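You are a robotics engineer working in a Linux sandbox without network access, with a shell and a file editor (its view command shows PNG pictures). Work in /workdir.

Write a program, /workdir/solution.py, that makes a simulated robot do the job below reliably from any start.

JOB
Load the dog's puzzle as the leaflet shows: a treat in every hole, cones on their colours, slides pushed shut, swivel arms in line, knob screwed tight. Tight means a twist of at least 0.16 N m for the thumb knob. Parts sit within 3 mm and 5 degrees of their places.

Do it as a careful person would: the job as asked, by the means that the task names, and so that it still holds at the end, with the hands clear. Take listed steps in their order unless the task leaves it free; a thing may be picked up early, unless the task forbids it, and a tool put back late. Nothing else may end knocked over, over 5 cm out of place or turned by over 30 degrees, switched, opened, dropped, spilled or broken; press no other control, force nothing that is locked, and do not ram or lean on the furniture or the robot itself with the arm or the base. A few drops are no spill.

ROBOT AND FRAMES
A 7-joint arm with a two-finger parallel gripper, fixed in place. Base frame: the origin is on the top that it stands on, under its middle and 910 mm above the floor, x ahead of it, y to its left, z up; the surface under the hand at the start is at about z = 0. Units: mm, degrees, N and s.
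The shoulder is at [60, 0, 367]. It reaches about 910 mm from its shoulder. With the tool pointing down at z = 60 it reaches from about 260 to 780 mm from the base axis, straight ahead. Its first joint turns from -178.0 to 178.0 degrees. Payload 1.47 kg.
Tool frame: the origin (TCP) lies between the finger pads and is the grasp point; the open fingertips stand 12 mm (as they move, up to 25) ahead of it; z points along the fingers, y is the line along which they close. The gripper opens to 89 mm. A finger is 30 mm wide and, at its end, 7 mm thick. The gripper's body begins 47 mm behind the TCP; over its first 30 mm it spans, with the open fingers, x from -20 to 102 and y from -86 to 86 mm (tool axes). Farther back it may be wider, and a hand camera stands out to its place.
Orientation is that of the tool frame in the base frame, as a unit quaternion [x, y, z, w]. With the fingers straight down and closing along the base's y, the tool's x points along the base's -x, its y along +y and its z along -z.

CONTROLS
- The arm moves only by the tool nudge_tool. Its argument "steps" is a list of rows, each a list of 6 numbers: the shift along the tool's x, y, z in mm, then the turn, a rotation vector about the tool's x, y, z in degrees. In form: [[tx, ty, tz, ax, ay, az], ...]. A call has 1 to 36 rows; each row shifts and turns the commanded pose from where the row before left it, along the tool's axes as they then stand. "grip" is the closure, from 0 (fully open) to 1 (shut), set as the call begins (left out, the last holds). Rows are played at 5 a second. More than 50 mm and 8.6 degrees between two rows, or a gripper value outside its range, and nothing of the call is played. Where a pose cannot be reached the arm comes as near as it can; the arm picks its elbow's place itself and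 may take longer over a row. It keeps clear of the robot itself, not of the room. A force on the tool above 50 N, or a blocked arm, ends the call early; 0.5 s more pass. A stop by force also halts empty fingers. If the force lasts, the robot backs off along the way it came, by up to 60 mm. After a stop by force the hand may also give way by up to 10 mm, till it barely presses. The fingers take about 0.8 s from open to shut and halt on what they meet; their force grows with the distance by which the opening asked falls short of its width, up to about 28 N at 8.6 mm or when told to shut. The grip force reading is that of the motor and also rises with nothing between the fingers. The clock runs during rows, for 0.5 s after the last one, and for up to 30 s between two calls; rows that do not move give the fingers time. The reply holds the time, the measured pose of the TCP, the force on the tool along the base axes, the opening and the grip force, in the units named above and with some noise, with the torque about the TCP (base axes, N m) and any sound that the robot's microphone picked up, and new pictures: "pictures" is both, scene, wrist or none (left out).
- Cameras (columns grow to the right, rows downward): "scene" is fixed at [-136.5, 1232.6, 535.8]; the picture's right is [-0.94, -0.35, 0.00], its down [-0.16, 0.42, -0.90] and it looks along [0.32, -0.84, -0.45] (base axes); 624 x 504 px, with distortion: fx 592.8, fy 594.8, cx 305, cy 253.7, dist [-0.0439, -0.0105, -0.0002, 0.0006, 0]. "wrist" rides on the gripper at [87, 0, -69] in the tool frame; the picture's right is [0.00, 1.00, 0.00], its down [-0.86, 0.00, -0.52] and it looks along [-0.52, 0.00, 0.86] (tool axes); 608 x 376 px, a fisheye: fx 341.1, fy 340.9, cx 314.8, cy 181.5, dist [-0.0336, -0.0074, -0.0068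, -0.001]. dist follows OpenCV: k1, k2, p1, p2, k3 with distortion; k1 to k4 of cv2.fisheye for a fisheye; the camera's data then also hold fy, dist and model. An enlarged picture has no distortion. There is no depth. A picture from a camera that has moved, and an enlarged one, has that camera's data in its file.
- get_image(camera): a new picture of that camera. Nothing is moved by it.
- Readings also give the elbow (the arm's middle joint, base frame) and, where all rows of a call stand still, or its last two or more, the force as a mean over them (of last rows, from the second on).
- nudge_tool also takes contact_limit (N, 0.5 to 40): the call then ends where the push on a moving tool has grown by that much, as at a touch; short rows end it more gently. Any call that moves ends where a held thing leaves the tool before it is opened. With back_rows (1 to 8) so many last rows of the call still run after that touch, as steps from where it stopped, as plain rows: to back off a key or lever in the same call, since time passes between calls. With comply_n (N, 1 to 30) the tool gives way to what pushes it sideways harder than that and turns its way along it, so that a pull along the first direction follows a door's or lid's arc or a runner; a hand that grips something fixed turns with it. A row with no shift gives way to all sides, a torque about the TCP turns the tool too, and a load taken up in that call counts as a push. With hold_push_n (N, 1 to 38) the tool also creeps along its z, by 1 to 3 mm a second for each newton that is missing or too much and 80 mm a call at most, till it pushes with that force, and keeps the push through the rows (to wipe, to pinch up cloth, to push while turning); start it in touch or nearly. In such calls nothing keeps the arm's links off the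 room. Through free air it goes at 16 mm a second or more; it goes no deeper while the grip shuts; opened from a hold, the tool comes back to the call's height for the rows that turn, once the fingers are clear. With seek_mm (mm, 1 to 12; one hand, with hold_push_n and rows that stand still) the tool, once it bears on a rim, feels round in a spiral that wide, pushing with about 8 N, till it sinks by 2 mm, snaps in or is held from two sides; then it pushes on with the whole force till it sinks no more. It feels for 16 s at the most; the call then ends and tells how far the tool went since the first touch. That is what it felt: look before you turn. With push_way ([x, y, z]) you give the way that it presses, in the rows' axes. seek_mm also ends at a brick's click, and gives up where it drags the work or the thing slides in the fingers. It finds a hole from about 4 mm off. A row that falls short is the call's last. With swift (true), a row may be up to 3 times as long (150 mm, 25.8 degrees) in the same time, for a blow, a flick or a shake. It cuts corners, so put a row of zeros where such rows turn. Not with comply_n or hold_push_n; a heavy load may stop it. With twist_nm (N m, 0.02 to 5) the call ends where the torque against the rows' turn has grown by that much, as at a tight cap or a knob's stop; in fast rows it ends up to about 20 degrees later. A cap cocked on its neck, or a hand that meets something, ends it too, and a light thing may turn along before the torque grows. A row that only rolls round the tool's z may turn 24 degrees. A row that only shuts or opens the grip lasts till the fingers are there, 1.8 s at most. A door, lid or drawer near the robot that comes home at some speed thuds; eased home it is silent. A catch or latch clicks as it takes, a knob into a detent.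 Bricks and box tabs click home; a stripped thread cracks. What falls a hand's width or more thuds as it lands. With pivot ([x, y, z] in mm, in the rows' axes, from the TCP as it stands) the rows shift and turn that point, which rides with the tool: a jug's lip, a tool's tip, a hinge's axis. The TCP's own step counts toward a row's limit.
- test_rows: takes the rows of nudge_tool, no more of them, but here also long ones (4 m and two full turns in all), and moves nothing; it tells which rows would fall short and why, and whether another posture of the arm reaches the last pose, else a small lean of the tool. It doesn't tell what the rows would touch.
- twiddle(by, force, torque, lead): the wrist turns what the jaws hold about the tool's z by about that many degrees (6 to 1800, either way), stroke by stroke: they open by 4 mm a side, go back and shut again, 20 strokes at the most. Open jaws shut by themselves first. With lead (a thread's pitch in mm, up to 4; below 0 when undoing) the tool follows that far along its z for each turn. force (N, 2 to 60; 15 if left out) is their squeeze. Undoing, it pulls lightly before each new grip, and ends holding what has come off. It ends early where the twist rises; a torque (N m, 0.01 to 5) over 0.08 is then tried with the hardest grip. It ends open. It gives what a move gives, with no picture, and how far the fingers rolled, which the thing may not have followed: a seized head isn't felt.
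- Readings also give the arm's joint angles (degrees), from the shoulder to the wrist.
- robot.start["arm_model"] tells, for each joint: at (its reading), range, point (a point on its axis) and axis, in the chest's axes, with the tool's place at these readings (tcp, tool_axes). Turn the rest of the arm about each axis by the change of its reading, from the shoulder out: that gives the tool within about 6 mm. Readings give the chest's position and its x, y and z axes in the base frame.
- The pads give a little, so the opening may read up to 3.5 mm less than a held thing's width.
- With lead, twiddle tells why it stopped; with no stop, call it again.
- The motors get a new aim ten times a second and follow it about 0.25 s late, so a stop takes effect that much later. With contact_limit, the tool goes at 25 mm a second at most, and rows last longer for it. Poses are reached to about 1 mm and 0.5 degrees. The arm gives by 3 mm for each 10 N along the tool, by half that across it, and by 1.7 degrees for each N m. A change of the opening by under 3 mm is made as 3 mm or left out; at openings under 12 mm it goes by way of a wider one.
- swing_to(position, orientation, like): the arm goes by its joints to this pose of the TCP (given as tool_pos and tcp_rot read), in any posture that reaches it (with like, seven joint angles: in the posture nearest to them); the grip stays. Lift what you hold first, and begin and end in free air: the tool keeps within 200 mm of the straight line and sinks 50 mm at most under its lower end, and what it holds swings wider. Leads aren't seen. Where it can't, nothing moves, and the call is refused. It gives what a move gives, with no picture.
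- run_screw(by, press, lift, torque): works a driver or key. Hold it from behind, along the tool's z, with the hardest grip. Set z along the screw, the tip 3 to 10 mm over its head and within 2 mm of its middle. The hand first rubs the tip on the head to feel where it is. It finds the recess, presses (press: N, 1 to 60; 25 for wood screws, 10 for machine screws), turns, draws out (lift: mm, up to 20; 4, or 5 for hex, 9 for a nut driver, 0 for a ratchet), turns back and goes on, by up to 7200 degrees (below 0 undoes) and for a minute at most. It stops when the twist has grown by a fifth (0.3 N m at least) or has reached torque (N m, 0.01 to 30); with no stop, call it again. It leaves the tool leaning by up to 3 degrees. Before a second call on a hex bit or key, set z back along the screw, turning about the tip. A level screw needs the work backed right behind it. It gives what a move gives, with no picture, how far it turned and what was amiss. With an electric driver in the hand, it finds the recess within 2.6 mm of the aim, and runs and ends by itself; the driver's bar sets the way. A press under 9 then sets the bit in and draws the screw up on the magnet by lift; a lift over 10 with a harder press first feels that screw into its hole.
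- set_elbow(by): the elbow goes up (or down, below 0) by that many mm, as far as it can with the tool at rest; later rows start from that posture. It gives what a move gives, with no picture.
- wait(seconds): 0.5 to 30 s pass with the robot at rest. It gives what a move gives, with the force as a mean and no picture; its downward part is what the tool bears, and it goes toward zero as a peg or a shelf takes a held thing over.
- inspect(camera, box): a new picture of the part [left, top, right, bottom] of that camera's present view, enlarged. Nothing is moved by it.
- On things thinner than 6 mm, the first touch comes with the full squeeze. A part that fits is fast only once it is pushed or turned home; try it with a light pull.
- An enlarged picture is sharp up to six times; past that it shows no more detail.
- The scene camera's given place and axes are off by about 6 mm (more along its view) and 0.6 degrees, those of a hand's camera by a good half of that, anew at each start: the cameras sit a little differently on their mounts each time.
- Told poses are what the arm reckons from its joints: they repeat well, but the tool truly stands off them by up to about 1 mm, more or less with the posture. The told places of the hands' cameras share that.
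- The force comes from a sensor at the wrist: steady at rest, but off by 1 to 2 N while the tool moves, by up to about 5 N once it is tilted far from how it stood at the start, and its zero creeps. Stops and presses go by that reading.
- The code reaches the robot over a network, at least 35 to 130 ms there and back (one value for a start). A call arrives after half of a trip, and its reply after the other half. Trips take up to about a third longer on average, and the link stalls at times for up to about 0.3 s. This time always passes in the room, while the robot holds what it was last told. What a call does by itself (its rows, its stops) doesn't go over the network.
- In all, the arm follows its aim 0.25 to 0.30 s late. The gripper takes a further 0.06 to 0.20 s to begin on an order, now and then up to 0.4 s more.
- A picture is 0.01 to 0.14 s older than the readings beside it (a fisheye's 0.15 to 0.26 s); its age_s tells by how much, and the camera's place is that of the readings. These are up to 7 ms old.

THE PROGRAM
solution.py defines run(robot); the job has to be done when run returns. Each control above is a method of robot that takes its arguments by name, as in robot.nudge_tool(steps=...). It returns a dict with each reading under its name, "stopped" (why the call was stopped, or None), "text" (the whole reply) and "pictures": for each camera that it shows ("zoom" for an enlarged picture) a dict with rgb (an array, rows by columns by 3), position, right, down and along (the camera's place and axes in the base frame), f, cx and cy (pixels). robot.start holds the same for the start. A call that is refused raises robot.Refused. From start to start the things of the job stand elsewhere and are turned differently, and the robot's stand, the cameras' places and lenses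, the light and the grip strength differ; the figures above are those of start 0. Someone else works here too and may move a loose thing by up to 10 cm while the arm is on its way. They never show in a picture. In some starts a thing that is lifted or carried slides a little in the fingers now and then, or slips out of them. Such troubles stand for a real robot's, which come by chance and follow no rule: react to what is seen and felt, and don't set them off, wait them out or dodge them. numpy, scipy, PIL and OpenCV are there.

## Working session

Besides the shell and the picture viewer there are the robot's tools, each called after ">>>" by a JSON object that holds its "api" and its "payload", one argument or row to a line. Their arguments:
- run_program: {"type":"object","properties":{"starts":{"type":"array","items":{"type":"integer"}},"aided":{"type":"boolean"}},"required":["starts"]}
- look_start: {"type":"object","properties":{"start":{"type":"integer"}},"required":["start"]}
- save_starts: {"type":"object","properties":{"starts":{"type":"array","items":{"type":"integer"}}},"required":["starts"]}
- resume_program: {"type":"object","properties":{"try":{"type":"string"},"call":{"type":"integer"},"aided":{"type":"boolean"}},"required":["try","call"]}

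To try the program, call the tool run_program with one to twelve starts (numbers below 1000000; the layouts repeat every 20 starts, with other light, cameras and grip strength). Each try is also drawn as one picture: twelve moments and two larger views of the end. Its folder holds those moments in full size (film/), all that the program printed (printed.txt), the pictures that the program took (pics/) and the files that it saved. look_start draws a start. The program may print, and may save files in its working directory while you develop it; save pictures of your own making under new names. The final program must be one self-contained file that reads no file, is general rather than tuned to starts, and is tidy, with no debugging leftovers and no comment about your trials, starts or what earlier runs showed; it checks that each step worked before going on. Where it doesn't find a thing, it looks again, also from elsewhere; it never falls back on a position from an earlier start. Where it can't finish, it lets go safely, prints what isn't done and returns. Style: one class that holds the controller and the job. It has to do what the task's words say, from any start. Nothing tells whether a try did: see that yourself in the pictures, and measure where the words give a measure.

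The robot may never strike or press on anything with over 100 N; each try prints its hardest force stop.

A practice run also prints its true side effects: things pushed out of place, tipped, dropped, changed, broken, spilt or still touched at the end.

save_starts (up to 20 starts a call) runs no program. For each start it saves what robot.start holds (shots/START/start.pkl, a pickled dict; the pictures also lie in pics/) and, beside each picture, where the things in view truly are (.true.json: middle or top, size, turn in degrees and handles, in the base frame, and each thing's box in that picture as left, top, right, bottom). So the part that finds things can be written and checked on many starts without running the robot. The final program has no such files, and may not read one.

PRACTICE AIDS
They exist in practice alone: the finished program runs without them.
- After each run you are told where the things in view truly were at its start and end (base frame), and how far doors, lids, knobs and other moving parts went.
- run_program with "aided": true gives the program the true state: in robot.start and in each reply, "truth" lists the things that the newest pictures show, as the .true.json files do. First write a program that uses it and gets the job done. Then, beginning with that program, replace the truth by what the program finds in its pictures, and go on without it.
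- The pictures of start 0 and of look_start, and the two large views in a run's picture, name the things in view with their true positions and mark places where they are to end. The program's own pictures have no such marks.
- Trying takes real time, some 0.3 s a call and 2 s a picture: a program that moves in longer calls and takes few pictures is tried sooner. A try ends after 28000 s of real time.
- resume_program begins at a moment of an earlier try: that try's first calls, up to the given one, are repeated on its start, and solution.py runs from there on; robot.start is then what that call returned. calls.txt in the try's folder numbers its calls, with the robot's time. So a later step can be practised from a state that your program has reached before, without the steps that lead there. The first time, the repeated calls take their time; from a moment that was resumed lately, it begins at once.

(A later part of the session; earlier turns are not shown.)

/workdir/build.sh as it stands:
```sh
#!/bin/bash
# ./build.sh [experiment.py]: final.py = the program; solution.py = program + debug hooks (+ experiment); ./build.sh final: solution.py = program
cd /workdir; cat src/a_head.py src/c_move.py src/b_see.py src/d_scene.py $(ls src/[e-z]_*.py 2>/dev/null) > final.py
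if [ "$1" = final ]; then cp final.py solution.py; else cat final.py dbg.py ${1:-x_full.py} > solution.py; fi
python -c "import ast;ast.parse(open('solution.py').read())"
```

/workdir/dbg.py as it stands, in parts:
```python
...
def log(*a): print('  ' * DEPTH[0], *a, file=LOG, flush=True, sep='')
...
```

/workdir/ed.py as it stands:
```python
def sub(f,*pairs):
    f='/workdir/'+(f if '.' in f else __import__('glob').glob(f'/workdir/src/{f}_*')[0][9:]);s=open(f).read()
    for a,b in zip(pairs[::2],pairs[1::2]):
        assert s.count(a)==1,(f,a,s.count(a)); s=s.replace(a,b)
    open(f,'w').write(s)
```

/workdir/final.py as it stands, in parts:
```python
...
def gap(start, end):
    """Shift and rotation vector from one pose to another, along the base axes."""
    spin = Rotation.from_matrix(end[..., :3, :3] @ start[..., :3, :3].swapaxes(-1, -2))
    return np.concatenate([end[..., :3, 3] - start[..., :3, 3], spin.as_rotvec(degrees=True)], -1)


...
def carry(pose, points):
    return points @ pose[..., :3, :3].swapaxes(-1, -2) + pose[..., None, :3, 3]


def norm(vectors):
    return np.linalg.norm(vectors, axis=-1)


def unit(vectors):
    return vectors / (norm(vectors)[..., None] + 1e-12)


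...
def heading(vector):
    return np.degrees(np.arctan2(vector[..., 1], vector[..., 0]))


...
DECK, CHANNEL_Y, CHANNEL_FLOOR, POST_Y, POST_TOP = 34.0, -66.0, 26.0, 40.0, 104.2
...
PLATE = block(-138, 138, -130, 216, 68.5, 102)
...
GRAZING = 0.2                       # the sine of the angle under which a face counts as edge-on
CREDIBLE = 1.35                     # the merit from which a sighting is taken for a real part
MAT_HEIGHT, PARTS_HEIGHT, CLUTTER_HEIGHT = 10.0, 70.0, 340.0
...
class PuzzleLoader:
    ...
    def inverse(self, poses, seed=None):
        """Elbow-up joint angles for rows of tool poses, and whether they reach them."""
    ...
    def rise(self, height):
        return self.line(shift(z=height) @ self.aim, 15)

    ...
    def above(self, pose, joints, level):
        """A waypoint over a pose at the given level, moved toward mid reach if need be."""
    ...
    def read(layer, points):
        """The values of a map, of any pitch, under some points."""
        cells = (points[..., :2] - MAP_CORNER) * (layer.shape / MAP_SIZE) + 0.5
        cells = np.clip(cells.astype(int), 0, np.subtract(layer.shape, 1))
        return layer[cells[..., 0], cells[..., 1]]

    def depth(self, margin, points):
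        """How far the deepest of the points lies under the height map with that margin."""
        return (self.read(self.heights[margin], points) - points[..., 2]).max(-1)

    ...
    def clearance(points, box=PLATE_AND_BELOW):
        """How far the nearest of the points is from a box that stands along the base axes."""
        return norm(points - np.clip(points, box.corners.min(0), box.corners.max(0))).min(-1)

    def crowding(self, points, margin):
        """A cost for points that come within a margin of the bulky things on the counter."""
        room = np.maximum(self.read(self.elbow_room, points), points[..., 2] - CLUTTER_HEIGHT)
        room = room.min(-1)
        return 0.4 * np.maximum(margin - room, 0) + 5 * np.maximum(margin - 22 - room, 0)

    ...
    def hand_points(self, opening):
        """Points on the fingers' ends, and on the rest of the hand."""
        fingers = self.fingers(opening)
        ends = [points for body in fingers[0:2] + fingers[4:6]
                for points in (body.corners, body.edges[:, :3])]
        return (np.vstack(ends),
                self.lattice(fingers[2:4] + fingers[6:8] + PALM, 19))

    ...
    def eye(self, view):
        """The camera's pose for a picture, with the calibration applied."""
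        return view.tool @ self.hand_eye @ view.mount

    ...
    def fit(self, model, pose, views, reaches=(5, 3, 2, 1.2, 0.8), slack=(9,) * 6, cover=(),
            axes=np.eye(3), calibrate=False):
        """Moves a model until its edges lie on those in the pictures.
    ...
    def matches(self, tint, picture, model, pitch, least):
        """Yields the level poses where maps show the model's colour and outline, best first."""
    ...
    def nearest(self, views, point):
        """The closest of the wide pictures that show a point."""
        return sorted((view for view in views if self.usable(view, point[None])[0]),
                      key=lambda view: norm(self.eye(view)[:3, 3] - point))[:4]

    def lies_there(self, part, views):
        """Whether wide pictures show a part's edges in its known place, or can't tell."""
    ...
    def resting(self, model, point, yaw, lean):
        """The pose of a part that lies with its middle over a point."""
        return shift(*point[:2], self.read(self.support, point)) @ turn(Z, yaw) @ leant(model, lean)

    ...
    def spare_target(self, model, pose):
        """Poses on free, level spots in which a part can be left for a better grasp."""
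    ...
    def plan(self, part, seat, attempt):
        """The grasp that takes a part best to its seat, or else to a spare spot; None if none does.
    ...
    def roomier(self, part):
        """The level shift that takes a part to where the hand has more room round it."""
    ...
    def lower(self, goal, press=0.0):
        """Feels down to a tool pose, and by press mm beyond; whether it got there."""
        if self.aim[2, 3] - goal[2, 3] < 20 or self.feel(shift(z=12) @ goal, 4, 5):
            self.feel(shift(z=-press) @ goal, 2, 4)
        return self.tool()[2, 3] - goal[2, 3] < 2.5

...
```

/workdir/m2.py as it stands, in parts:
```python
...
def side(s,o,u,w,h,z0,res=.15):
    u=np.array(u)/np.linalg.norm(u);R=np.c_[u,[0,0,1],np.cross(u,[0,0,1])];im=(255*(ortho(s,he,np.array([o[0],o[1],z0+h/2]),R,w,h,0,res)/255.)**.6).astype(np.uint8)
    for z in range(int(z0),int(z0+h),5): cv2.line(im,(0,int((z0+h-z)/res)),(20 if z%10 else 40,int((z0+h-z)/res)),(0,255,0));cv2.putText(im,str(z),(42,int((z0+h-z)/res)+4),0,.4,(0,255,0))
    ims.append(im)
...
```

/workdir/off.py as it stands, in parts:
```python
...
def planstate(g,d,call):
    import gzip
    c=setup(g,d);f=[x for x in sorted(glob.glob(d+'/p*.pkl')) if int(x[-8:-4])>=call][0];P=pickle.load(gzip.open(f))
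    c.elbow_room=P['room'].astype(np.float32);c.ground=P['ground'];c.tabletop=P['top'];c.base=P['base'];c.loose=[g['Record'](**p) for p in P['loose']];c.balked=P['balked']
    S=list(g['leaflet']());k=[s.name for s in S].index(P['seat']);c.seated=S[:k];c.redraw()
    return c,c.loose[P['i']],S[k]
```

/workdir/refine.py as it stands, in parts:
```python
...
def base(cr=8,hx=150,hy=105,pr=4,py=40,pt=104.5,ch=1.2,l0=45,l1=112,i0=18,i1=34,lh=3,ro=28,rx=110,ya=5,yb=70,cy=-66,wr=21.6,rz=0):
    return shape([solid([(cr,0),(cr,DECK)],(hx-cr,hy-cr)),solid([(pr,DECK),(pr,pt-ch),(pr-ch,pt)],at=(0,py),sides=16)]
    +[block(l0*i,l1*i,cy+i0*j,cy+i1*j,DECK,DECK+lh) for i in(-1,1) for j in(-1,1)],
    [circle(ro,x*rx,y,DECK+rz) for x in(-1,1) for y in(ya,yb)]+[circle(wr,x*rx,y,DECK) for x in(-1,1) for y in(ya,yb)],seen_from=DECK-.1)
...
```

```bash
cd /workdir; cp final.py /tmp/before.py; python - <<'E'
from ed import sub
sub('a', "side=(2, 14), rests=(0, 38, 90), rights=28, count=10),", "side=(2, 14), rests=(0, 38, 90), rights=28,\n        count=10),")
sub('b', '''        edges = edges[(left * right < 0) | ((np.minimum(left, right) > GRAZING) & (edges[:, 13] > 0))]
''', '''        crease = (np.minimum(left, right) > GRAZING) & (edges[:, 13] > 0)
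        edges = edges[(left * right < 0) | crease]
''',
'''"""1 if a picture shows a part's colour inside its outline, 0 if not; less than 1 if dark."""''',
'''"""1 if a picture shows a part's colour inside its outline (less if it is dark), else 0."""''',
'''"""A picture blurred by some half octaves, and the size of the steps that its grain makes."""''',
'''"""A picture blurred by some half octaves, and the size of the steps in its grain."""''',
'''            strayed = np.r_[gap(start, pose), gap(np.eye(4), self.hand_eye) * calibrate, drifts.ravel()]
''','''            strayed = np.r_[gap(start, pose), gap(np.eye(4), self.hand_eye) * calibrate,
                            drifts.ravel()]
''')
sub('c', '''            slope = np.dstack([np.radians(np.cross(axes, now[:, None, :3, 3] - places)), 3.5 * axes])
            slope = slope * freedom[:, None]
            pull = np.linalg.solve(slope.swapaxes(1, 2) @ slope + 0.02 * np.eye(6), error[..., None])
''', '''            levers = np.radians(np.cross(axes, now[:, None, :3, 3] - places))
            slope = np.dstack([levers, 3.5 * axes]) * freedom[:, None]
            damped = slope.swapaxes(1, 2) @ slope + 0.02 * np.eye(6)
            pull = np.linalg.solve(damped, error[..., None])
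''',
'''        """Takes the hand to a pose through free air, as high as the way needs; False if it can't."""
''','''        """Takes the hand to a pose through free air; False if it can't.

        The empty hand climbs over what is in the way; a load is rather carried low, round it.
        """
''',
'''        for extra, level in enumerate([None, *np.minimum(top + np.arange(0, 360, 40), max(top, 440))]):
''','''        levels = np.minimum(top + np.arange(0, 360, 40), max(top, 440))
        for extra, level in enumerate([None, *levels]):
''',
'''            ticks = [np.linspace(a, b, int(np.ceil((b - a) / spacing)) + 1) for a, b in zip(low, high)]
''','''            ticks = map(np.linspace, low, high, np.ceil((high - low) / spacing).astype(int) + 1)
''',
'''        low = (self.depth(45, points) > -12) | (points[..., 2].min(-1) < PARTS_HEIGHT) | (plate < 30)
        return cost, (self.crowding(points, 50) > 0) | (low & (not rising))
''','''        low = (self.depth(45, points) > -12) | (points[..., 2].min(-1) < PARTS_HEIGHT)
        return cost, (self.crowding(points, 50) > 0) | ((low | (plate < 30)) & (not rising))
''')
sub('d', '''"""Pictures of all the counter within reach: a near round, and a far one where it goes on."""''',
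'''"""Pictures of the counter within reach: a near round, and a far one where it goes on."""''',
'''        yaws, pitches = np.array([(110, 25), (40, -15), (-70, 25), (-110, 25), (0, -15), (70, 25)]).T
''','''        yaws, pitches = np.array([(110, 40, -70, -110, 0, 70), (25, -15, 25, 25, -15, 25)])
''',
'''"""Brings the list of loose parts up to date wherever these wide pictures show the counter."""''',
'''"""Brings the list of loose parts up to date where these wide pictures show the counter."""''',
'''        stock = [part for part in self.loose if part.merit > CREDIBLE and self.lies_there(part, views)]
''','''        stock = [part for part in self.loose
                 if part.merit > CREDIBLE and self.lies_there(part, views)]
''',
'''            for rough, match in islice(self.matches(tint, maps[1:], model, 2, 0.45), model.count + 4):
''','''            matches = self.matches(tint, maps[1:], model, 2, 0.45)
            for rough, match in islice(matches, model.count + 4):
''',
'''"""The pixels of a colour, less those of the puzzle as it stands, and the picture's tones."""''',
'''"""The pixels of a colour that aren't the puzzle's own, and the picture's tones."""''',
'''        pose, score = self.fit(model, self.resting(model, point, heading(rough[:, 0]), 0),
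                               self.nearest(views, point), (7, 5, 3, 2, 1.5), slack=(9, 9, 3, 4, 4, 15))
''','''        start = self.resting(model, point, heading(rough[:, 0]), 0)
        pose, score = self.fit(model, start, self.nearest(views, point), (7, 5, 3, 2, 1.5),
                               slack=(9, 9, 3, 4, 4, 15))
''',
'''        """The bodies that may hide some of a loose part."""
''','''        """The bodies that may hide some of a loose part; in a hollow, the slab is taken lower."""
''',
"    # the slab has no hollows","")
sub('e', '''        aside, height = np.reshape(np.meshgrid(model.aside, np.arange(2, model.side[1] + 7, 2)), (2, -1))
''','''        heights = np.arange(2, model.side[1] + 7, 2)
        aside, height = np.reshape(np.meshgrid(model.aside, heights), (2, -1))
''',
'''        plate = np.maximum(self.clearance(hand), np.minimum(self.clearance(hand, PLATE), drawn_back))
''','''        from_below = np.minimum(self.clearance(hand, PLATE), drawn_back)
        plate = np.maximum(self.clearance(hand), from_below)
''',
'''                poses = np.array([self.resting(model, spot, yaw, lean) for yaw in range(0, 360, 30)])
''','''                poses = self.resting(model, spot, np.arange(0, 360, 30), lean)
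''',
'''"""Of some tool poses in a thing's frame, the best for shifting it from one pose to another."""''',
'''"""Of some tool poses in a thing's frame, the best for shifting it between two poses."""''')
sub('f', '''        return self.state['grasp_force'] > 1.3 and -4 < self.state['gripper_width'] - model.width < 2.5
''','''        excess = self.state['gripper_width'] - model.width
        return self.state['grasp_force'] > 1.3 and -4 < excess < 2.5
''',
'''            self.held = None
        return self.held is not None
''','''            print(f'A part has slipped from the fingers ({self.held.kind}).')
            self.held = None
        return self.held is not None
''',
'''merit=2.0, misses=0, misfit=np.inf)''','''merit=2.0, misses=0,
                      misfit=np.inf)''',
'''        self.rise(max(self.depth(6, carry(self.aim @ self.held.offset, model.edges[:, :3])) + 10, 35))
''','''        edges = carry(self.aim @ self.held.offset, model.edges[:, :3])
        self.rise(max(self.depth(6, edges) + 10, 35))
''',
'''            joints = self.inverse(low[None])[0][0]
            stops[:0] = [pose for pose, _ in self.above(low, joints, low[2, 3] + POST_TOP - seat.rim)]
''','''            joints, level = self.inverse(low[None])[0][0], low[2, 3] + POST_TOP - seat.rim
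            stops[:0] = [pose for pose, _ in self.above(low, joints, level)]
''',
'''"""Pushes a slide from where it was set down along its channel, till it is seen at the end."""''',
'''"""Pushes a slide along its channel from its entry, till it is seen at the end."""''',
'''            way = -np.sign(axis[2] if abs(axis[2]) > 0.3 else -axis @ inward) * unit(axis * [1, 1, 0])
''','''            sense = -axis[2] if abs(axis[2]) > 0.3 else axis @ inward
            way = np.sign(sense) * unit(axis * [1, 1, 0])
''',
'''"""Draws the base out a little, while its post is bare, if open seats lie by the stand's plate."""''',
'''"""Draws the base out a little by its bare post, if open seats lie by the robot's stand."""''',
'''            cost = (norm(offsets) + 5 * np.maximum(35 - room, 0) + abs(offsets @ self.base[:3, 0]) / 2
                    + self.crowding(rim + offsets[:, None], 40))
''','''            cost = (norm(offsets) + abs(offsets @ self.base[:3, 0]) / 2
                    + 5 * np.maximum(35 - room, 0) + self.crowding(rim + offsets[:, None], 40))
''',
'''"""Takes a part to its seat, or nearer to that; whether it is now there or has gone astray."""''',
'''"""Takes a part to its seat, or nearer to that; whether it is now there or gone astray."""''')
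E
./build.sh; awk 'length>100' final.py | wc -l; python t9.py 2>&1 | tail -5; cat > t53.py <<'E'
from off import *
A={};B={}; exec(open('/tmp/before.py').read(),A); exec(open('final.py').read(),B)
for d,call in (('runs/040_start68',690),('runs/037_start57',450),('runs/037_start49',902)):
    r=[]
    for G in (A,B):
        c,part,seat=planstate(G,d,call); p=c.plan(part,seat,0); m=G['PARTS'][part.kind]
        t=c.spare_target(m,part.pose@G['turn'](G['Y'],100))
        r.append(np.r_[p.cost,p.hold.ravel(),t.places.ravel(),t.cost,c.hand_points(30)[1].ravel(),c.roomier(part)])
    print(abs(r[0]-r[1]).max())
E
python t53.py; cat x_full.py
```

```text
0
     18 11s mat118 ar 2.03  li 2.29  sl 1.81/0.95x1  tr 1.66  kn 1.83  [ 472 -283]
     19 11s mat120 ar 1.84  li 2.17/1.07x3  sl 1.87  tr 1.64  kn 1.55  [ 299 -355]
_start1 11s mat116 ar 2.24  li 2.28  sl 1.77  tr 1.78  kn 1.41  [ 398 -203]
_start6 11s mat119 ar 2.20  li 1.81  sl 1.89  tr 1.82  kn 1.52  [ 115 -272]
start15 12s mat120 ar 2.10  li 2.18/0.98x1  sl 1.84  tr 1.47  kn 1.80  [ 451 -356]
0.0
0.0
0.0


def run(robot):
    c = PuzzleLoader(Spy(robot))
    try: c.load()
    except Exception: log(traceback.format_exc()); print('CRASH', traceback.format_exc()[-300:])
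    print(c.state['t'], 's', CALLS[0], 'calls', round(time.process_time()), 'cpu', {k: round(v) for k, v in STAT.items()})
```

```bash
cd /workdir; python - <<'E'
from ed import sub
sub('f','''        except self.robot.Refused as refusal:
            print('The robot refused a move:', refusal)
''','''        except (self.robot.Refused, ValueError) as reason:
            print('The job had to stop:', reason)
''')
E
./build.sh; rm -rf src_041pre; cp -r src src_041
```

```text
(no output)
```

>>> {"api": "run_program", "payload": {
  "starts": [61,64,73,79,88,77]
}}

```text
start 61: the program ran to its end; ended at 1596 s after 951 calls; force stops 0; side effects: none; picture: runs/041_start61/film.png
truly, at the start (base frame, mm): dog puzzle base middle [284.0, 131.0, 52.0], turned -86.0 degrees; dog treat middle [542.0, 559.0, 8.0], turned 39.0 degrees; dog treat middle [158.0, 391.0, 8.0], turned 133.0 degrees; dog treat middle [413.0, 320.0, 8.0], turned 165.0 degrees; dog treat middle [323.0, 368.0, 8.0], turned 121.0 degrees; dog treat middle [239.0, 640.0, 18.0], turned -111.0 degrees; dog treat middle [315.0, 543.0, 18.0], turned 89.0 degrees; dog treat middle [459.0, 157.0, 8.0], turned -71.0 degrees; dog treat middle [134.0, 313.0, 8.0], turned 60.0 degrees; dog treat middle [506.0, 624.0, 8.0], turned 37.0 degrees; dog treat middle [-13.0, 329.0, 8.0], turned 165.0 degrees; red cone middle [35.0, 402.0, 25.0], turned 50.0 degrees; yellow cone middle [365.0, 613.0, 35.0], turned 25.0 degrees; green cone middle [224.0, 344.0, 25.0], turned -6.0 degrees; blue cone middle [78.0, 596.0, 25.0], turned -31.0 degrees; slide cover middle [546.0, 24.0, 14.0], turned -9.0 degrees
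truly, at the end (base frame, mm): dog puzzle base middle [284.0, 131.0, 52.0], turned -86.0 degrees; red cone middle [282.0, 241.0, 49.0], turned -17.0 degrees; yellow cone middle [346.0, 246.0, 49.0], turned 29.0 degrees; green cone middle [360.0, 26.0, 49.0], turned -43.0 degrees; blue cone middle [296.0, 22.0, 49.0], turned -33.0 degrees; slide cover middle [222.0, 46.0, 40.0], turned -86.0 degrees; slide cover middle [212.0, 208.0, 40.0], turned 94.0 degrees; swivel arm middle [324.0, 134.0, 69.0], turned -87.0 degrees; swivel arm middle [323.0, 133.0, 46.0], turned -87.0 degrees; swivel cover middle [323.0, 134.0, 86.0], turned -86.0 degrees; thumb knob middle [323.0, 134.0, 104.0], turned -171.0 degrees; dog puzzle leaflet middle [615.0, 302.0, 133.0], turned -96.0 degrees
The puzzle is loaded.
1595.5 s 951 calls 160 cpu {'straight': 201, 'glide': 168, 'swing': 311}

start 64: the program ran to its end; ended at 1735 s after 1044 calls; force stops 0; side effects: none; picture: runs/041_start64/film.png
truly, at the start (base frame, mm): dog puzzle base middle [261.0, -136.0, 52.0], turned -138.0 degrees; dog treat middle [557.0, 283.0, 18.0], turned 32.0 degrees; dog treat middle [500.0, 87.0, 18.0], turned -161.0 degrees; dog treat middle [421.0, 334.0, 8.0], turned 146.0 degrees; dog treat middle [582.0, 193.0, 18.0], turned -163.0 degrees; dog treat middle [385.0, 100.0, 8.0], turned -15.0 degrees; dog treat middle [451.0, 124.0, 18.0], turned -158.0 degrees; dog treat middle [751.0, 61.0, 8.0], turned -8.0 degrees; dog treat middle [393.0, 207.0, 8.0], turned -88.0 degrees; dog treat middle [715.0, 136.0, 18.0], turned 138.0 degrees; dog treat middle [594.0, -64.0, 8.0], turned 169.0 degrees; red cone middle [435.0, -226.0, 25.0], turned -151.0 degrees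; yellow cone middle [624.0, 15.0, 35.0], turned -11.0 degrees; green cone middle [198.0, 124.0, 25.0], turned 116.0 degrees; blue cone middle [510.0, -95.0, 25.0], turned 74.0 degrees; slide cover middle [1.0, -518.0, 14.0], turned -40.0 degrees
truly, at the end (base frame, mm): dog puzzle base middle [261.0, -136.0, 52.0], turned -138.0 degrees; red cone middle [346.0, -66.0, 49.0], turned -153.0 degrees; yellow cone middle [390.0, -114.0, 49.0], turned -18.0 degrees; green cone middle [226.0, -262.0, 49.0], turned 114.0 degrees; blue cone middle [182.0, -213.0, 49.0], turned 73.0 degrees; slide cover middle [276.0, -32.0, 40.0], turned -138.0 degrees; slide cover middle [156.0, -141.0, 40.0], turned 42.0 degrees; swivel arm middle [287.0, -166.0, 46.0], turned -138.0 degrees; swivel arm middle [287.0, -165.0, 69.0], turned -138.0 degrees; swivel cover middle [287.0, -166.0, 86.0], turned 42.0 degrees; thumb knob middle [287.0, -166.0, 104.0], turned 58.0 degrees; dog puzzle leaflet middle [592.0, -333.0, 133.0], turned -135.0 degrees; biscuit barrel lid middle [311.0, -594.0, 189.0], turned -165.0 degrees
A part has slipped from the fingers (treat).
The puzzle is loaded.
1735.2 s 1044 calls 172 cpu {'straight': 116, 'glide': 210, 'swing': 413}

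start 73: the program ran to its end; ended at 1542 s after 945 calls; force stops 0; side effects: none; picture: runs/041_start73/film.png
truly, at the start (base frame, mm): dog puzzle base middle [275.0, 102.0, 52.0], turned -87.0 degrees; dog treat middle [32.0, 267.0, 8.0], turned -144.0 degrees; dog treat middle [389.0, 310.0, 8.0], turned 40.0 degrees; dog treat middle [465.0, 254.0, 8.0], turned -175.0 degrees; dog treat middle [368.0, 359.0, 8.0], turned 58.0 degrees; dog treat middle [465.0, 311.0, 8.0], turned -78.0 degrees; dog treat middle [77.0, 625.0, 8.0], turned -86.0 degrees; dog treat middle [288.0, 342.0, 8.0], turned -35.0 degrees; dog treat middle [313.0, 289.0, 8.0], turned -78.0 degrees; dog treat middle [194.0, 354.0, 8.0], turned 40.0 degrees; dog treat middle [113.0, 396.0, 8.0], turned -45.0 degrees; red cone middle [442.0, 144.0, 25.0], turned -176.0 degrees; yellow cone middle [413.0, 479.0, 35.0], turned 26.0 degrees; green cone middle [559.0, 524.0, 25.0], turned 142.0 degrees; blue cone middle [243.0, 466.0, 35.0], turned 105.0 degrees; slide cover middle [485.0, -224.0, 14.0], turned 8.0 degrees
truly, at the end (base frame, mm): dog puzzle base middle [275.0, 102.0, 52.0], turned -87.0 degrees; red cone middle [275.0, 212.0, 49.0], turned -179.0 degrees; yellow cone middle [340.0, 215.0, 49.0], turned 28.0 degrees; green cone middle [350.0, -5.0, 49.0], turned 42.0 degrees; blue cone middle [284.0, -8.0, 49.0], turned 104.0 degrees; slide cover middle [213.0, 18.0, 40.0], turned 93.0 degrees; slide cover middle [205.0, 180.0, 40.0], turned 93.0 degrees; swivel arm middle [314.0, 103.0, 46.0], turned -87.0 degrees; swivel arm middle [315.0, 104.0, 69.0], turned -87.0 degrees; swivel cover middle [315.0, 104.0, 86.0], turned -87.0 degrees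; thumb knob middle [315.0, 104.0, 104.0], turned 140.0 degrees; dog puzzle leaflet middle [612.0, 245.0, 133.0], turned -86.0 degrees
The puzzle is loaded.
1541.7 s 945 calls 152 cpu {'straight': 131, 'glide': 185, 'swing': 302}

start 79: the program ran to its end; ended at 1522 s after 933 calls; force stops 0; side effects: none; picture: runs/041_start79/film.png
truly, at the start (base frame, mm): dog puzzle base middle [252.0, 91.0, 52.0], turned -85.0 degrees; dog treat middle [-10.0, 488.0, 8.0], turned 168.0 degrees; dog treat middle [335.0, 589.0, 18.0], turned 98.0 degrees; dog treat middle [392.0, 355.0, 8.0], turned 133.0 degrees; dog treat middle [24.0, 293.0, 8.0], turned 150.0 degrees; dog treat middle [298.0, 409.0, 18.0], turned -60.0 degrees; dog treat middle [376.0, 574.0, 18.0], turned -85.0 degrees; dog treat middle [410.0, 296.0, 8.0], turned -59.0 degrees; dog treat middle [444.0, 380.0, 12.0], turned 26.0 degrees; dog treat middle [440.0, 209.0, 8.0], turned -166.0 degrees; dog treat middle [40.0, 525.0, 8.0], turned 116.0 degrees; red cone middle [164.0, 331.0, 25.0], turned 33.0 degrees; yellow cone middle [493.0, 483.0, 25.0], turned 106.0 degrees; green cone middle [199.0, 433.0, 35.0], turned -13.0 degrees; blue cone middle [265.0, 596.0, 35.0], turned 101.0 degrees; slide cover middle [481.0, -316.0, 14.0], turned -160.0 degrees
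truly, at the end (base frame, mm): dog puzzle base middle [252.0, 90.0, 52.0], turned -85.0 degrees; red cone middle [247.0, 201.0, 49.0], turned 31.0 degrees; yellow cone middle [312.0, 206.0, 49.0], turned 109.0 degrees; green cone middle [331.0, -13.0, 49.0], turned -70.0 degrees; blue cone middle [266.0, -18.0, 49.0], turned 106.0 degrees; slide cover middle [178.0, 165.0, 40.0], turned -85.0 degrees; slide cover middle [194.0, 4.0, 40.0], turned 95.0 degrees; swivel arm middle [292.0, 94.0, 46.0], turned -85.0 degrees; swivel arm middle [292.0, 94.0, 69.0], turned 95.0 degrees; swivel cover middle [292.0, 94.0, 86.0], turned -85.0 degrees; thumb knob middle [291.0, 94.0, 104.0], turned 73.0 degrees; dog puzzle leaflet middle [653.0, 241.0, 133.0], turned -94.0 degrees
The puzzle is loaded.
1522.1 s 933 calls 145 cpu {'straight': 105, 'glide': 182, 'swing': 302}

start 88: the program ran to its end; ended at 1621 s after 973 calls; force stops 0; side effects: none; picture: runs/041_start88/film.png
truly, at the start (base frame, mm): dog puzzle base middle [236.0, -116.0, 52.0], turned -136.0 degrees; dog treat middle [537.0, 405.0, 8.0], turned -24.0 degrees; dog treat middle [463.0, 288.0, 8.0], turned 164.0 degrees; dog treat middle [499.0, 223.0, 18.0], turned 161.0 degrees; dog treat middle [373.0, 46.0, 8.0], turned 149.0 degrees; dog treat middle [440.0, -27.0, 8.0], turned -122.0 degrees; dog treat middle [152.0, 97.0, 8.0], turned 22.0 degrees; dog treat middle [296.0, 120.0, 8.0], turned 102.0 degrees; dog treat middle [655.0, 107.0, 18.0], turned 90.0 degrees; dog treat middle [644.0, 266.0, 8.0], turned -97.0 degrees; dog treat middle [421.0, 74.0, 8.0], turned 99.0 degrees; red cone middle [730.0, 27.0, 25.0], turned 46.0 degrees; yellow cone middle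 [303.0, 231.0, 25.0], turned 55.0 degrees; green cone middle [500.0, -77.0, 25.0], turned 43.0 degrees; blue cone middle [694.0, 151.0, 35.0], turned -80.0 degrees; slide cover middle [-31.0, -410.0, 24.0], turned -175.0 degrees
truly, at the end (base frame, mm): dog puzzle base middle [267.0, -117.0, 52.0], turned -130.0 degrees; red cone middle [342.0, -35.0, 49.0], turned 52.0 degrees; yellow cone middle [391.0, -77.0, 49.0], turned 47.0 degrees; green cone middle [250.0, -247.0, 49.0], turned 47.0 degrees; blue cone middle [200.0, -205.0, 49.0], turned -75.0 degrees; slide cover middle [164.0, -136.0, 40.0], turned -130.0 degrees; slide cover middle [268.0, -12.0, 40.0], turned -130.0 degrees; swivel arm middle [297.0, -142.0, 46.0], turned 50.0 degrees; swivel arm middle [298.0, -142.0, 69.0], turned -130.0 degrees; swivel cover middle [297.0, -142.0, 86.0], turned 50.0 degrees; thumb knob middle [297.0, -142.0, 104.0], turned -168.0 degrees; dog puzzle leaflet middle [548.0, -290.0, 133.0], turned -145.0 degrees
The puzzle is loaded.
1621.2 s 973 calls 147 cpu {'straight': 193, 'glide': 200, 'swing': 286}

start 77: the program ran to its end; ended at 1731 s after 1071 calls; force stops 0; side effects: none; picture: runs/041_start77/film.png
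truly, at the start (base frame, mm): dog puzzle base middle [261.0, 110.0, 52.0], turned -77.0 degrees; dog treat middle [261.0, 319.0, 8.0], turned -37.0 degrees; dog treat middle [189.0, 590.0, 18.0], turned -92.0 degrees; dog treat middle [208.0, 334.0, 8.0], turned 94.0 degrees; dog treat middle [239.0, 721.0, 8.0], turned 158.0 degrees; dog treat middle [-12.0, 459.0, 8.0], turned 45.0 degrees; dog treat middle [361.0, 314.0, 8.0], turned -164.0 degrees; dog treat middle [152.0, 393.0, 11.0], turned 84.0 degrees; dog treat middle [31.0, 293.0, 8.0], turned 4.0 degrees; dog treat middle [540.0, 546.0, 8.0], turned -115.0 degrees; dog treat middle [171.0, 688.0, 8.0], turned 1.0 degrees; red cone middle [442.0, 437.0, 35.0], turned -169.0 degrees; yellow cone middle [317.0, 411.0, 35.0], turned -108.0 degrees; green cone middle [451.0, 154.0, 25.0], turned 131.0 degrees; blue cone middle [404.0, 591.0, 35.0], turned 60.0 degrees; slide cover middle [231.0, -366.0, 14.0], turned -123.0 degrees
truly, at the end (base frame, mm): dog puzzle base middle [261.0, 110.0, 52.0], turned -77.0 degrees; red cone middle [241.0, 218.0, 49.0], turned -172.0 degrees; yellow cone middle [305.0, 233.0, 49.0], turned -114.0 degrees; green cone middle [353.0, 18.0, 49.0], turned 22.0 degrees; blue cone middle [291.0, 3.0, 49.0], turned 56.0 degrees; slide cover middle [215.0, 16.0, 40.0], turned 103.0 degrees; slide cover middle [180.0, 174.0, 40.0], turned -77.0 degrees; swivel arm middle [300.0, 119.0, 69.0], turned -77.0 degrees; swivel arm middle [300.0, 119.0, 46.0], turned 102.0 degrees; swivel cover middle [300.0, 119.0, 86.0], turned -77.0 degrees; thumb knob middle [300.0, 119.0, 104.0], turned -79.0 degrees; dog puzzle leaflet middle [616.0, 238.0, 133.0], turned -95.0 degrees
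The puzzle is loaded.
1731.0 s 1071 calls 168 cpu {'straight': 208, 'glide': 165, 'swing': 355}
```

```bash
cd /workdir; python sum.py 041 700
```

```text
== 041_start61 The puzzle is loaded. | 1595.5 s 951 calls 160 cpu {'straight': 201, 'glide': 168, 'swing': 311}
  L41 t green cone #106: pick:v34=.10 pick-
  L184 t right slide #292: SLIP#313
  L442 lower tarm #607: low-
  L607 right t upper arm #820: cost64
== 041_start64 A part has slipped from the fingers (treat). | The puzzle is loaded. | 1735.2 s 1044 calls 172 cpu {'straight': 116, 'glide': 210, 'swing': 413}
  L206 left slide #311: held:v86=.39
  L430 lower tarm #588: low-
  L497 right t lower arm #681: SLIP#705 LEG- trav- lineup- held:v167=.13 held:v167=.09 held:v167=.15 held:v167=.12 held:v167=.10 held:v167=.09 held:v167=.14 held:v167=.07 held:v167=.21 held:v167=.15 held:v167=.17 held:v167=.14 held:v167=.09 held:v167=.11 held:v167=.25 held:v167=.10 seat:v169=.52 seat:v171=.45 seat:v173=.62 MISFITinf LOOK
  L618 left t upper arm #846: seat:v207=.58 seat:v209=.38 seat:v211=.52 MISFITinf
  L662 right t upper arm #897: seat:v223=.46 seat:v225=.61 seat:v227=.57 MISFITinf
== 041_start73 The puzzle is loaded. | 1541.7 s 945 calls 152 cpu {'straight': 131, 'glide': 185, 'swing': 302}
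  L207 left slide #308: seat:v91=.71
  L329 green cone #467: low-
== 041_start77 The puzzle is loaded. | 1731.0 s 1071 calls 168 cpu {'straight': 208, 'glide': 165, 'swing': 355}
  L206 left slide #317: low-
  L438 lower tarm #608: low-
  L568 left t upper arm #775: pick:v188=.12 pick-
  L621 right t upper arm #838: cost123 aside+
  L685 lid #926: low- low- low- low-
  L733 knob #986: cost74 held:v240=.25 held:v240=.28 held:v240=.38 held:v240=.20 held:v240=.26 held:v240=.37 held:v240=.40 held:v240=.23 held:v241=.68 held:v241=.67 held:v241=.41 held:v241=.67 held:v241=.37 held:v241=.28 held:v241=.29 held:v241=.20 held:v241=.68 held:v241=.68 held:v241=.41 held:v241=.67 held:v241=.32 held:v241=.34 held:v241=.25 held:v241=.24 aside+
== 041_start79 The puzzle is loaded. | 1522.1 s 933 calls 145 cpu {'straight': 105, 'glide': 182, 'swing': 302}
  L174 t right slide #267: held:v77=.35 held:v77=.62 held:v77=.69 held:v77=.58 held:v77=.41 held:v77=.45 held:v77=.30 held:v77=.32 held:v77=.63 held:v77=.70 held:v77=.63 held:v77=.38 held:v77=.38 held:v77=.30
  L446 lower tarm #593: low-
== 041_start88 The puzzle is loaded. | 1621.2 s 973 calls 147 cpu {'straight': 193, 'glide': 200, 'swing': 286}
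  L8 t blue cone #60: base:v19=.29 FINDBASE
  L506 right t lower arm #704: SLIP#731 held:v173=.60 held:v173=.32 held:v173=.25 held:v173=.46 held:v173=.26 held:v173=.29 held:v173=.57 held:v173=.45 held:v173=.41 held:v173=.43 held:v173=.23 held:v173=.30 seat:v175=.61
```

View /workdir/runs/041_start88/film.png

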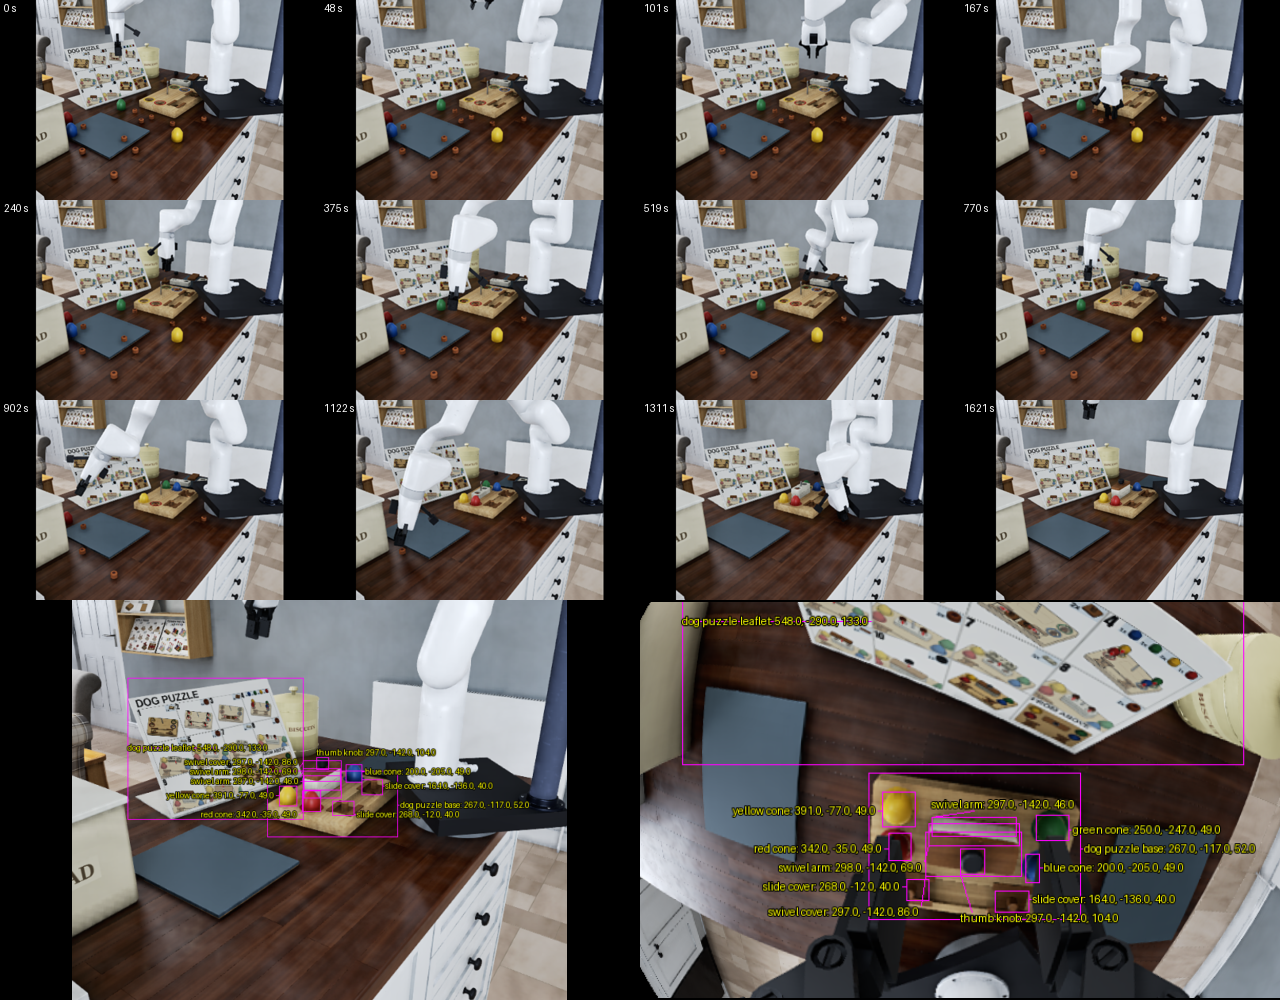

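```bash
cd /workdir; grep -n "#313 " -B6 -A8 runs/041_start61/log.txt | cut -c1-210; echo; grep -n "#731 " -B8 -A2 runs/041_start88/log.txt | cut -c1-210; echo; sed -n 685,735p runs/041_start77/log.txt | grep -v "fit see_" | cut -c1-200
```

```text
190-  plan {kind=treat pose=<[324.3 367.    0.3] y2.1 t0.0> merit=2.00} treat under the right slide 0 -> {cost=41.25 hold=<[ 3.6  0.  31.6] y0.0 t20.0> direct=True} (2.8)
191-  >pick {kind=treat pose=<[324.3 367.    0.3] y2.1 t0.0> merit=2.00} {cost=41.25 hold=<[ 3.6  0.  31.6] y0.0 t20.0> direct=True} @434.2 #300
192-    . #301 nudge_tool g=0.66 [288.4, 354.1, 152.8] F[0.0, -0.3, 0.2] w28.7 0.0N   
193-    fit pick [v79] 0.94 d[-0.1 -0.1 -0.2 -0.  -0.  -0. ]
194-    lower <[326.6 369.6  31.7] y47.1 t20.0> -> True (0.0)
195-    . #311 nudge_tool g=0.78 [327.2, 370.0, 32.1] F[0.0, -0.2, 0.7] w19.7 26.1N   
196:    . #313 nudge_tool g=-1.00 [327.2, 370.2, 34.1] F[0.0, -0.5, 0.1] w20.3 3.4N stopped in row 1: the held thing left the tool; the commanded pose is now the measured one  
197-  <pick -> True (0.2)
198-  >place treat under the right slide @460.5 #315
199-    best_put {cost=arr(24,)} -> <[223.7  46.3  26.9] y3.6 t0.1> (0.0)
200-    >line_up treat under the right slide <[223.7  46.3  26.9] y3.6 t0.1> @460.5 #315
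201-      fit see_base [v80] 0.99 d[-0.7 -0.1 -0.5 -0.1 -0.  -0.1]
202-      see_base  -> True (0.1)
203-      fit see_base [v81] 0.96 d[-0.1  0.3 -0.1 -0.1 -0.  -0.1]
204-      see_base  -> True (0.1)

512-  plan {kind=treat pose=<[644.7 264.3  -0. ] y-6.4 t0.0> merit=2.00} right treat in the lower arm 0 -> {cost=37.20 hold=<[ 0.6  0.  31.6] y0.0 t20.0> direct=True} (1.1)
513-  >pick {kind=treat pose=<[644.7 264.3  -0. ] y-6.4 t0.0> merit=2.00} {cost=37.20 hold=<[ 0.6  0.  31.6] y0.0 t20.0> direct=True} @1098.1 #714
514-    . #715 nudge_tool g=0.66 [638.3, 302.9, 153.1] F[1.2, 0.5, 1.0] w28.7 0.1N   
515-    fit pick [v170] 0.99 d[ 0.  1. -0.  0. -0.  0.]
516-    lower <[644.2 265.1  31.6] y-171.4 t20.0> -> True (0.0)
517-    . #725 nudge_tool g=0.78 [643.9, 265.5, 32.1] F[1.3, 0.1, 1.0] w22.8 0.0N   
518-    . #727 nudge_tool g=0.66 [643.9, 265.5, 32.0] F[1.3, 0.1, 1.0] w29.7 0.0N   
519-    . #729 nudge_tool g=0.79 [643.9, 265.6, 32.0] F[1.4, -0.1, 1.0] w18.5 22.6N   
520:    . #731 nudge_tool g=-1.00 [644.3, 265.7, 34.6] F[1.5, 0.5, 1.0] w19.1 3.2N stopped in row 1: the held thing left the tool; the commanded pose is now the measured one  
521-  <pick -> True (0.4)
522-  >place right treat in the lower arm @1139.3 #733

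>fill lid @1360.4 #926
  >make_room  @1360.4 #926
  <make_room -> None (0.0)
  >study {kind=lid pose=<[ 462.9 -106.2   -0.1] y74.8 t0.5> merit=2.18} @1360.4 #926
    measure {kind=lid pose=<[ 462.9 -106.2   -0.1] y74.8 t0.5> merit=2.18} [v225,v227] -> 0.99 (0.1)
  <study -> {kind=lid pose=<[ 463.3 -107.2   -0.5] y74.7 t0.0> merit=2.00} (2.0)
  plan {kind=lid pose=<[ 463.3 -107.2   -0.5] y74.7 t0.0> merit=2.00} lid 0 -> {cost=13.15 hold=<[-30.    0.   27.3] y0.0 t0.0> direct=True} (0.1)
  >pick {kind=lid pose=<[ 463.3 -107.2   -0.5] y74.7 t0.0> merit=2.00} {cost=13.15 hold=<[-30.    0.   27.3] y0.0 t0.0> direct=True} @1376.5 #938
    . #939 nudge_tool g=0.39 [433.0, -80.6, 154.4] F[-0.3, -0.3, 0.2] w54.0 0.1N   
    fit pick [v228] 1.00 d[-0.2  1.   0.2  0.   0.   0. ]
    lower <[471.  -77.3  27. ] y-105.3 t0.0> -> True (0.0)
    . #950 nudge_tool g=0.57 [471.3, -77.5, 27.3] F[-0.1, -0.5, 0.5] w46.0 19.3N   
  <pick -> True (0.3)
  >place lid @1403.3 #953
    best_put {cost=[0. 0.]} -> <[299.1 118.1  80.2] y-77.2 t0.1> (0.0)
    >line_up lid <[299.1 118.1  80.2] y-77.2 t0.1> @1403.3 #953
      see_base  -> True (0.1)
      see_held  -> True (0.0)
      best_put {cost=[0. 0.]} -> <[298.3 119.2  80.5] y-77.2 t0.0> (0.0)
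    <line_up -> <[298.3 119.2  80.5] y-77.2 t0.0> (0.5)
    . #965 nudge_tool g=-1.00 [292.5, 148.5, 119.7] F[0.1, -0.4, 0.7] w46.0 19.3N stopped in row 3: the force on the tool changed by as much as was asked; the commanded pose now lies on the ro  
    lower <[292.4 148.6 108.1] y-77.4 t0.5> 1 -> False (0.0)
    . #966 nudge_tool g=-1.00 [292.4, 148.5, 119.4] F[-0.2, -0.5, 0.6] w46.0 19.4N stopped in row 3: the force on the tool changed by as much as was asked; the commanded pose now lies on the ro  
    lower <[292.5 148.5 108.1] y-77.4 t0.5> 1 -> False (0.0)
    . #967 nudge_tool g=-1.00 [292.3, 148.6, 119.0] F[-0.1, -0.4, 0.0] w46.0 20.0N stopped in row 3: the force on the tool changed by as much as was asked; the commanded pose now lies on the ro  
    lower <[292.4 148.5 108.1] y-77.4 t0.5> 1 -> False (0.0)
    . #968 nudge_tool g=-1.00 [292.4, 148.7, 118.8] F[-0.1, -0.3, 0.4] w46.0 19.8N stopped in row 3: the force on the tool changed by as much as was asked; the commanded pose now lies on the ro  
    lower <[292.3 148.6 108.1] y-77.4 t0.5> 1 -> False (0.0)
    best_put {cost=[0. 0.]} -> <[298.3 119.2  80.5] y-77.2 t0.0> (0.0)
    >line_up lid <[298.3 119.2  80.5] y-77.2 t0.0> @1421.4 #970
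      see_base  -> True (0.1)
      see_held  -> True (0.0)
      best_put {cost=[0. 0.]} -> <[298.5 119.   80.1] y-77.2 t0.0> (0.0)
    <line_up -> <[298.5 119.   80.1] y-77.2 t0.0> (0.2)
    . #980 nudge_tool g=-1.00 [293.3, 148.9, 107.3] F[0.0, -0.4, 0.6] w46.0 19.4N stopped in row 7: the force on the tool changed by as much as was asked; the commanded pose now lies on the ro  
    lower <[293.1 148.9 107.8] y-77.2 t1.0> 1 -> True (0.0)
    . #981 nudge_tool g=0.40 [293.3, 148.8, 107.2] F[-0.1, -0.5, 0.3] w53.2 0.1N   
  <place -> None (0.8)
  >check lid @1435.2 #983
    see_base  -> True (0.1)
  <check -> {kind=lid pose=<[298.5 119.4  79.4] y-77.1 t0.6> merit=2.00 misfit=0.25} (0.2)
<fill -> 0.25 (3.4)
>fill knob @1436.3 #986
  >make_room  @1436.3 #986
  <make_room -> None (0.0)
```

```bash
cd /workdir; cat > t54.py <<'E'
import glob,re,collections
n=0;C=collections.Counter()
for f in sorted(glob.glob('runs/0*_start*/log.txt')):
    L=open(f).read().split('\n')
    if not any(l.startswith('>fill treat under the blue') for l in L): continue
    n+=1;seat=None
    for i,l in enumerate(L):
        if l.startswith('>fill'): seat=re.sub(r' @.*','',l[6:])
        if 'left the tool' in l:
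            kind='treat' if 'treat' in seat else seat.split()[-1]
            m=re.search(r'\[(.*?)\] F.* w([\d.]+) ([\d.]+)N',l)
            C[kind]+=1
            if kind!='treat': print(f[5:-8],kind,m.groups(),'thud' in l)
print(n,C)
E
python t54.py
```

```text
013_start7 knob ('83.3, 345.4, 334.5', '22.4', '0.1') True
015_start11 slide ('257.2, 484.7, 96.5', '12.3', '0.0') False
015_start11 slide ('257.4, 483.6, 96.0', '12.1', '0.0') False
015_start17 arm ('255.6, -149.5, 195.5', '37.9', '0.1') True
015_start7 cone ('441.5, 385.7, 218.1', '38.1', '0.0') True
015_start7 arm ('291.5, -97.8, 87.0', '38.1', '0.0') False
019_start11 cone ('104.7, 276.8, 85.4', '37.2', '0.0') False
019_start11 cone ('303.2, 327.9, 342.8', '37.6', '0.1') True
019_start11 lid ('374.1, 72.2, 152.8', '37.6', '0.1') True
019_start2 arm ('279.9, -228.9, 88.0', '37.6', '0.4') False
019_start7 cone ('449.3, 249.4, 300.9', '38.1', '0.1') True
019_start7 arm ('292.1, -96.0, 86.5', '38.1', '0.0') False
019_start9 arm ('280.5, -159.9, 85.4', '35.6', '0.0') False
019_start9 arm ('305.2, 100.4, 98.5', '38.0', '0.1') False
024_start2 slide ('189.1, 99.5, 78.2', '11.2', '0.2') False
024_start2 cone ('97.3, 338.1, 139.2', '37.6', '0.1') True
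024_start2 cone ('249.4, 500.9, 233.4', '38.0', '0.1') True
024_start2 arm ('90.2, 339.2, 94.8', '36.0', '0.1') False
024_start2 arm ('90.6, 339.3, 69.3', '38.8', '0.0') False
028_start21 cone ('299.1, 464.9, 155.9', '38.0', '0.0') False
028_start33 cone ('296.4, 413.9, 117.8', '38.2', '0.0') False
028_start39 cone ('232.2, 408.2, 101.3', '38.5', '0.0') False
028_start39 arm ('356.6, -110.1, 159.9', '35.6', '0.1') True
036_start46 cone ('295.3, 275.6, 153.7', '36.7', '0.2') True
037_start49 cone ('426.8, 442.2, 89.1', '38.0', '0.0') False
040_start54 arm ('260.3, -87.1, 87.9', '36.7', '0.0') False
040_start68 cone ('729.2, 27.0, 359.8', '37.2', '0.0') True
60 Counter({'treat': 30, 'cone': 12, 'arm': 10, 'slide': 3, 'knob': 1, 'lid': 1})
```

```bash
cd /workdir; for r in 015_start17 019_start11 028_start39 040_start54 019_start9 024_start2; do echo == $r $(head -c 150 runs/$r/printed.txt | head -1); grep -n "left the tool\|<study -> {kind=\(arm\|lid\)\|^<fill" runs/$r/log.txt | grep -A3 "w3[5-8]\.[0-9] 0\.[0-9]N" | grep -v "<fill" | cut -c1-130; done
```

```text
== 015_start17 The puzzle is loaded.
620:      . #786 swing_to g=-1.00 [255.6, -149.5, 195.5] F[-0.3, 0.6, -1.4] w37.9 0.1N the held thing left the tool; the commanded
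633:  <study -> {kind=arm pose=<[ 222.3 -170.2   10. ] y89.9 t0.0> merit=2.00} (2.9)
== 019_start11 The puzzle is loaded.
348:    . #460 nudge_tool g=-1.00 [104.7, 276.8, 85.4] F[0.6, 0.1, 0.1] w37.2 0.0N stopped in row 3: the held thing left the tool;
475:      . #638 nudge_tool g=-1.00 [303.2, 327.9, 342.8] F[0.4, -0.1, -0.1] w37.6 0.1N stopped in row 11: the held thing left the
543:  <study -> {kind=arm pose=<[ 284.3 -202.2   10.1] y133.4 t0.0> merit=2.00} (2.8)
--
770:      . #1032 nudge_tool g=-1.00 [374.1, 72.2, 152.8] F[0.4, 0.0, 0.2] w37.6 0.1N stopped in row 5: the held thing left the to
782:  <study -> {kind=lid pose=<[400.8  59.2  -0.1] y78.3 t0.0> merit=2.00} (1.8)
== 028_start39 The puzzle is loaded.
343:      . #484 nudge_tool g=-1.00 [232.2, 408.2, 101.3] F[-0.7, -0.3, -0.2] w38.5 0.0N stopped in row 3: the held thing left the
--
612:      . #847 swing_to g=-1.00 [356.6, -110.1, 159.9] F[0.8, 4.5, -2.6] w35.6 0.1N the held thing left the tool; the commanded 
634:  <study -> {kind=arm pose=<[ 351.5 -163.6   10. ] y82.0 t0.0> merit=2.00} (3.3)
== 040_start54 The puzzle is loaded.
465:    . #605 nudge_tool g=-1.00 [260.3, -87.1, 87.9] F[0.2, 0.0, -0.6] w36.7 0.0N stopped in row 3: the held thing left the tool
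505:  <study -> {kind=arm pose=<[ 177.1 -100.2    9.7] y101.4 t0.0> merit=2.00} (2.4)
== 019_start9 Not done: lower swivel arm, left treat in the lower arm, right treat in the lower arm, upper swivel arm, left treat in the upper arm, right treat in t
546:    . #734 nudge_tool g=-1.00 [280.5, -159.9, 85.4] F[1.5, 0.1, 0.2] w35.6 0.0N stopped in row 3: the held thing left the tool
557:  <study -> {kind=arm pose=<[ 323.9 -348.7   -0.2] y2.5 t0.0> merit=2.00} (2.5)
591:    . #820 nudge_tool g=-1.00 [305.2, 100.4, 98.5] F[1.4, -0.2, 0.4] w38.0 0.1N stopped in row 14: the held thing left the too
601:  <study -> {kind=arm pose=<[ 285.5 -156.9   10.1] y89.5 t0.0> merit=2.00} (2.4)
624:  <study -> {kind=arm pose=<[290.  479.7   9.2] y-89.9 t0.0> merit=2.00} (3.2)
646:  <study -> {kind=arm pose=<[289.1 480.4   9.5] y89.7 t0.0> merit=2.00} (3.1)
== 024_start2 treat under the blue cone 0.5 146; treat under the green cone 0.27 316; treat under the yellow cone inf 1516; treat under the red cone 0.25 1626; trea
4089:    . #3213 swing_to g=-1.00 [97.3, 338.1, 139.2] F[-0.2, 0.6, -1.1] w37.6 0.1N the held thing left the tool; the commanded p
4152:    . #3291 nudge_tool g=-1.00 [249.4, 500.9, 233.4] F[0.2, 2.0, -2.5] w38.0 0.1N stopped in row 4: the held thing left the t
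4242:  <study -> {kind=arm pose=<[ 193.4 -153.9   10.2] y87.3 t0.0> merit=2.00} (3.8)
--
4429:    . #3661 nudge_tool g=-1.00 [90.2, 339.2, 94.8] F[-0.2, 0.9, -0.9] w36.0 0.1N stopped in row 2: the held thing left the to
4476:  <study -> {kind=arm pose=<[ 88.5 338.6   0.1] y82.4 t0.0> merit=2.00} (2.8)
4623:    . #3861 nudge_tool g=-1.00 [90.6, 339.3, 69.3] F[-0.2, 0.9, -0.7] w38.8 0.0N stopped in row 1: the held thing left the to
4665:  <study -> {kind=arm pose=<[ 88.9 339.1  -0.1] y92.1 t0.0> merit=2.00} (3.5)
4846:  <study -> {kind=arm pose=<[ 309.9 -220.3    9.9] y-89.8 t0.0> merit=2.00} (4.8)
5015:  <study -> {kind=arm pose=<[ 310.3 -221.1   10.1] y-90.0 t0.0> merit=2.00} (3.8)
```

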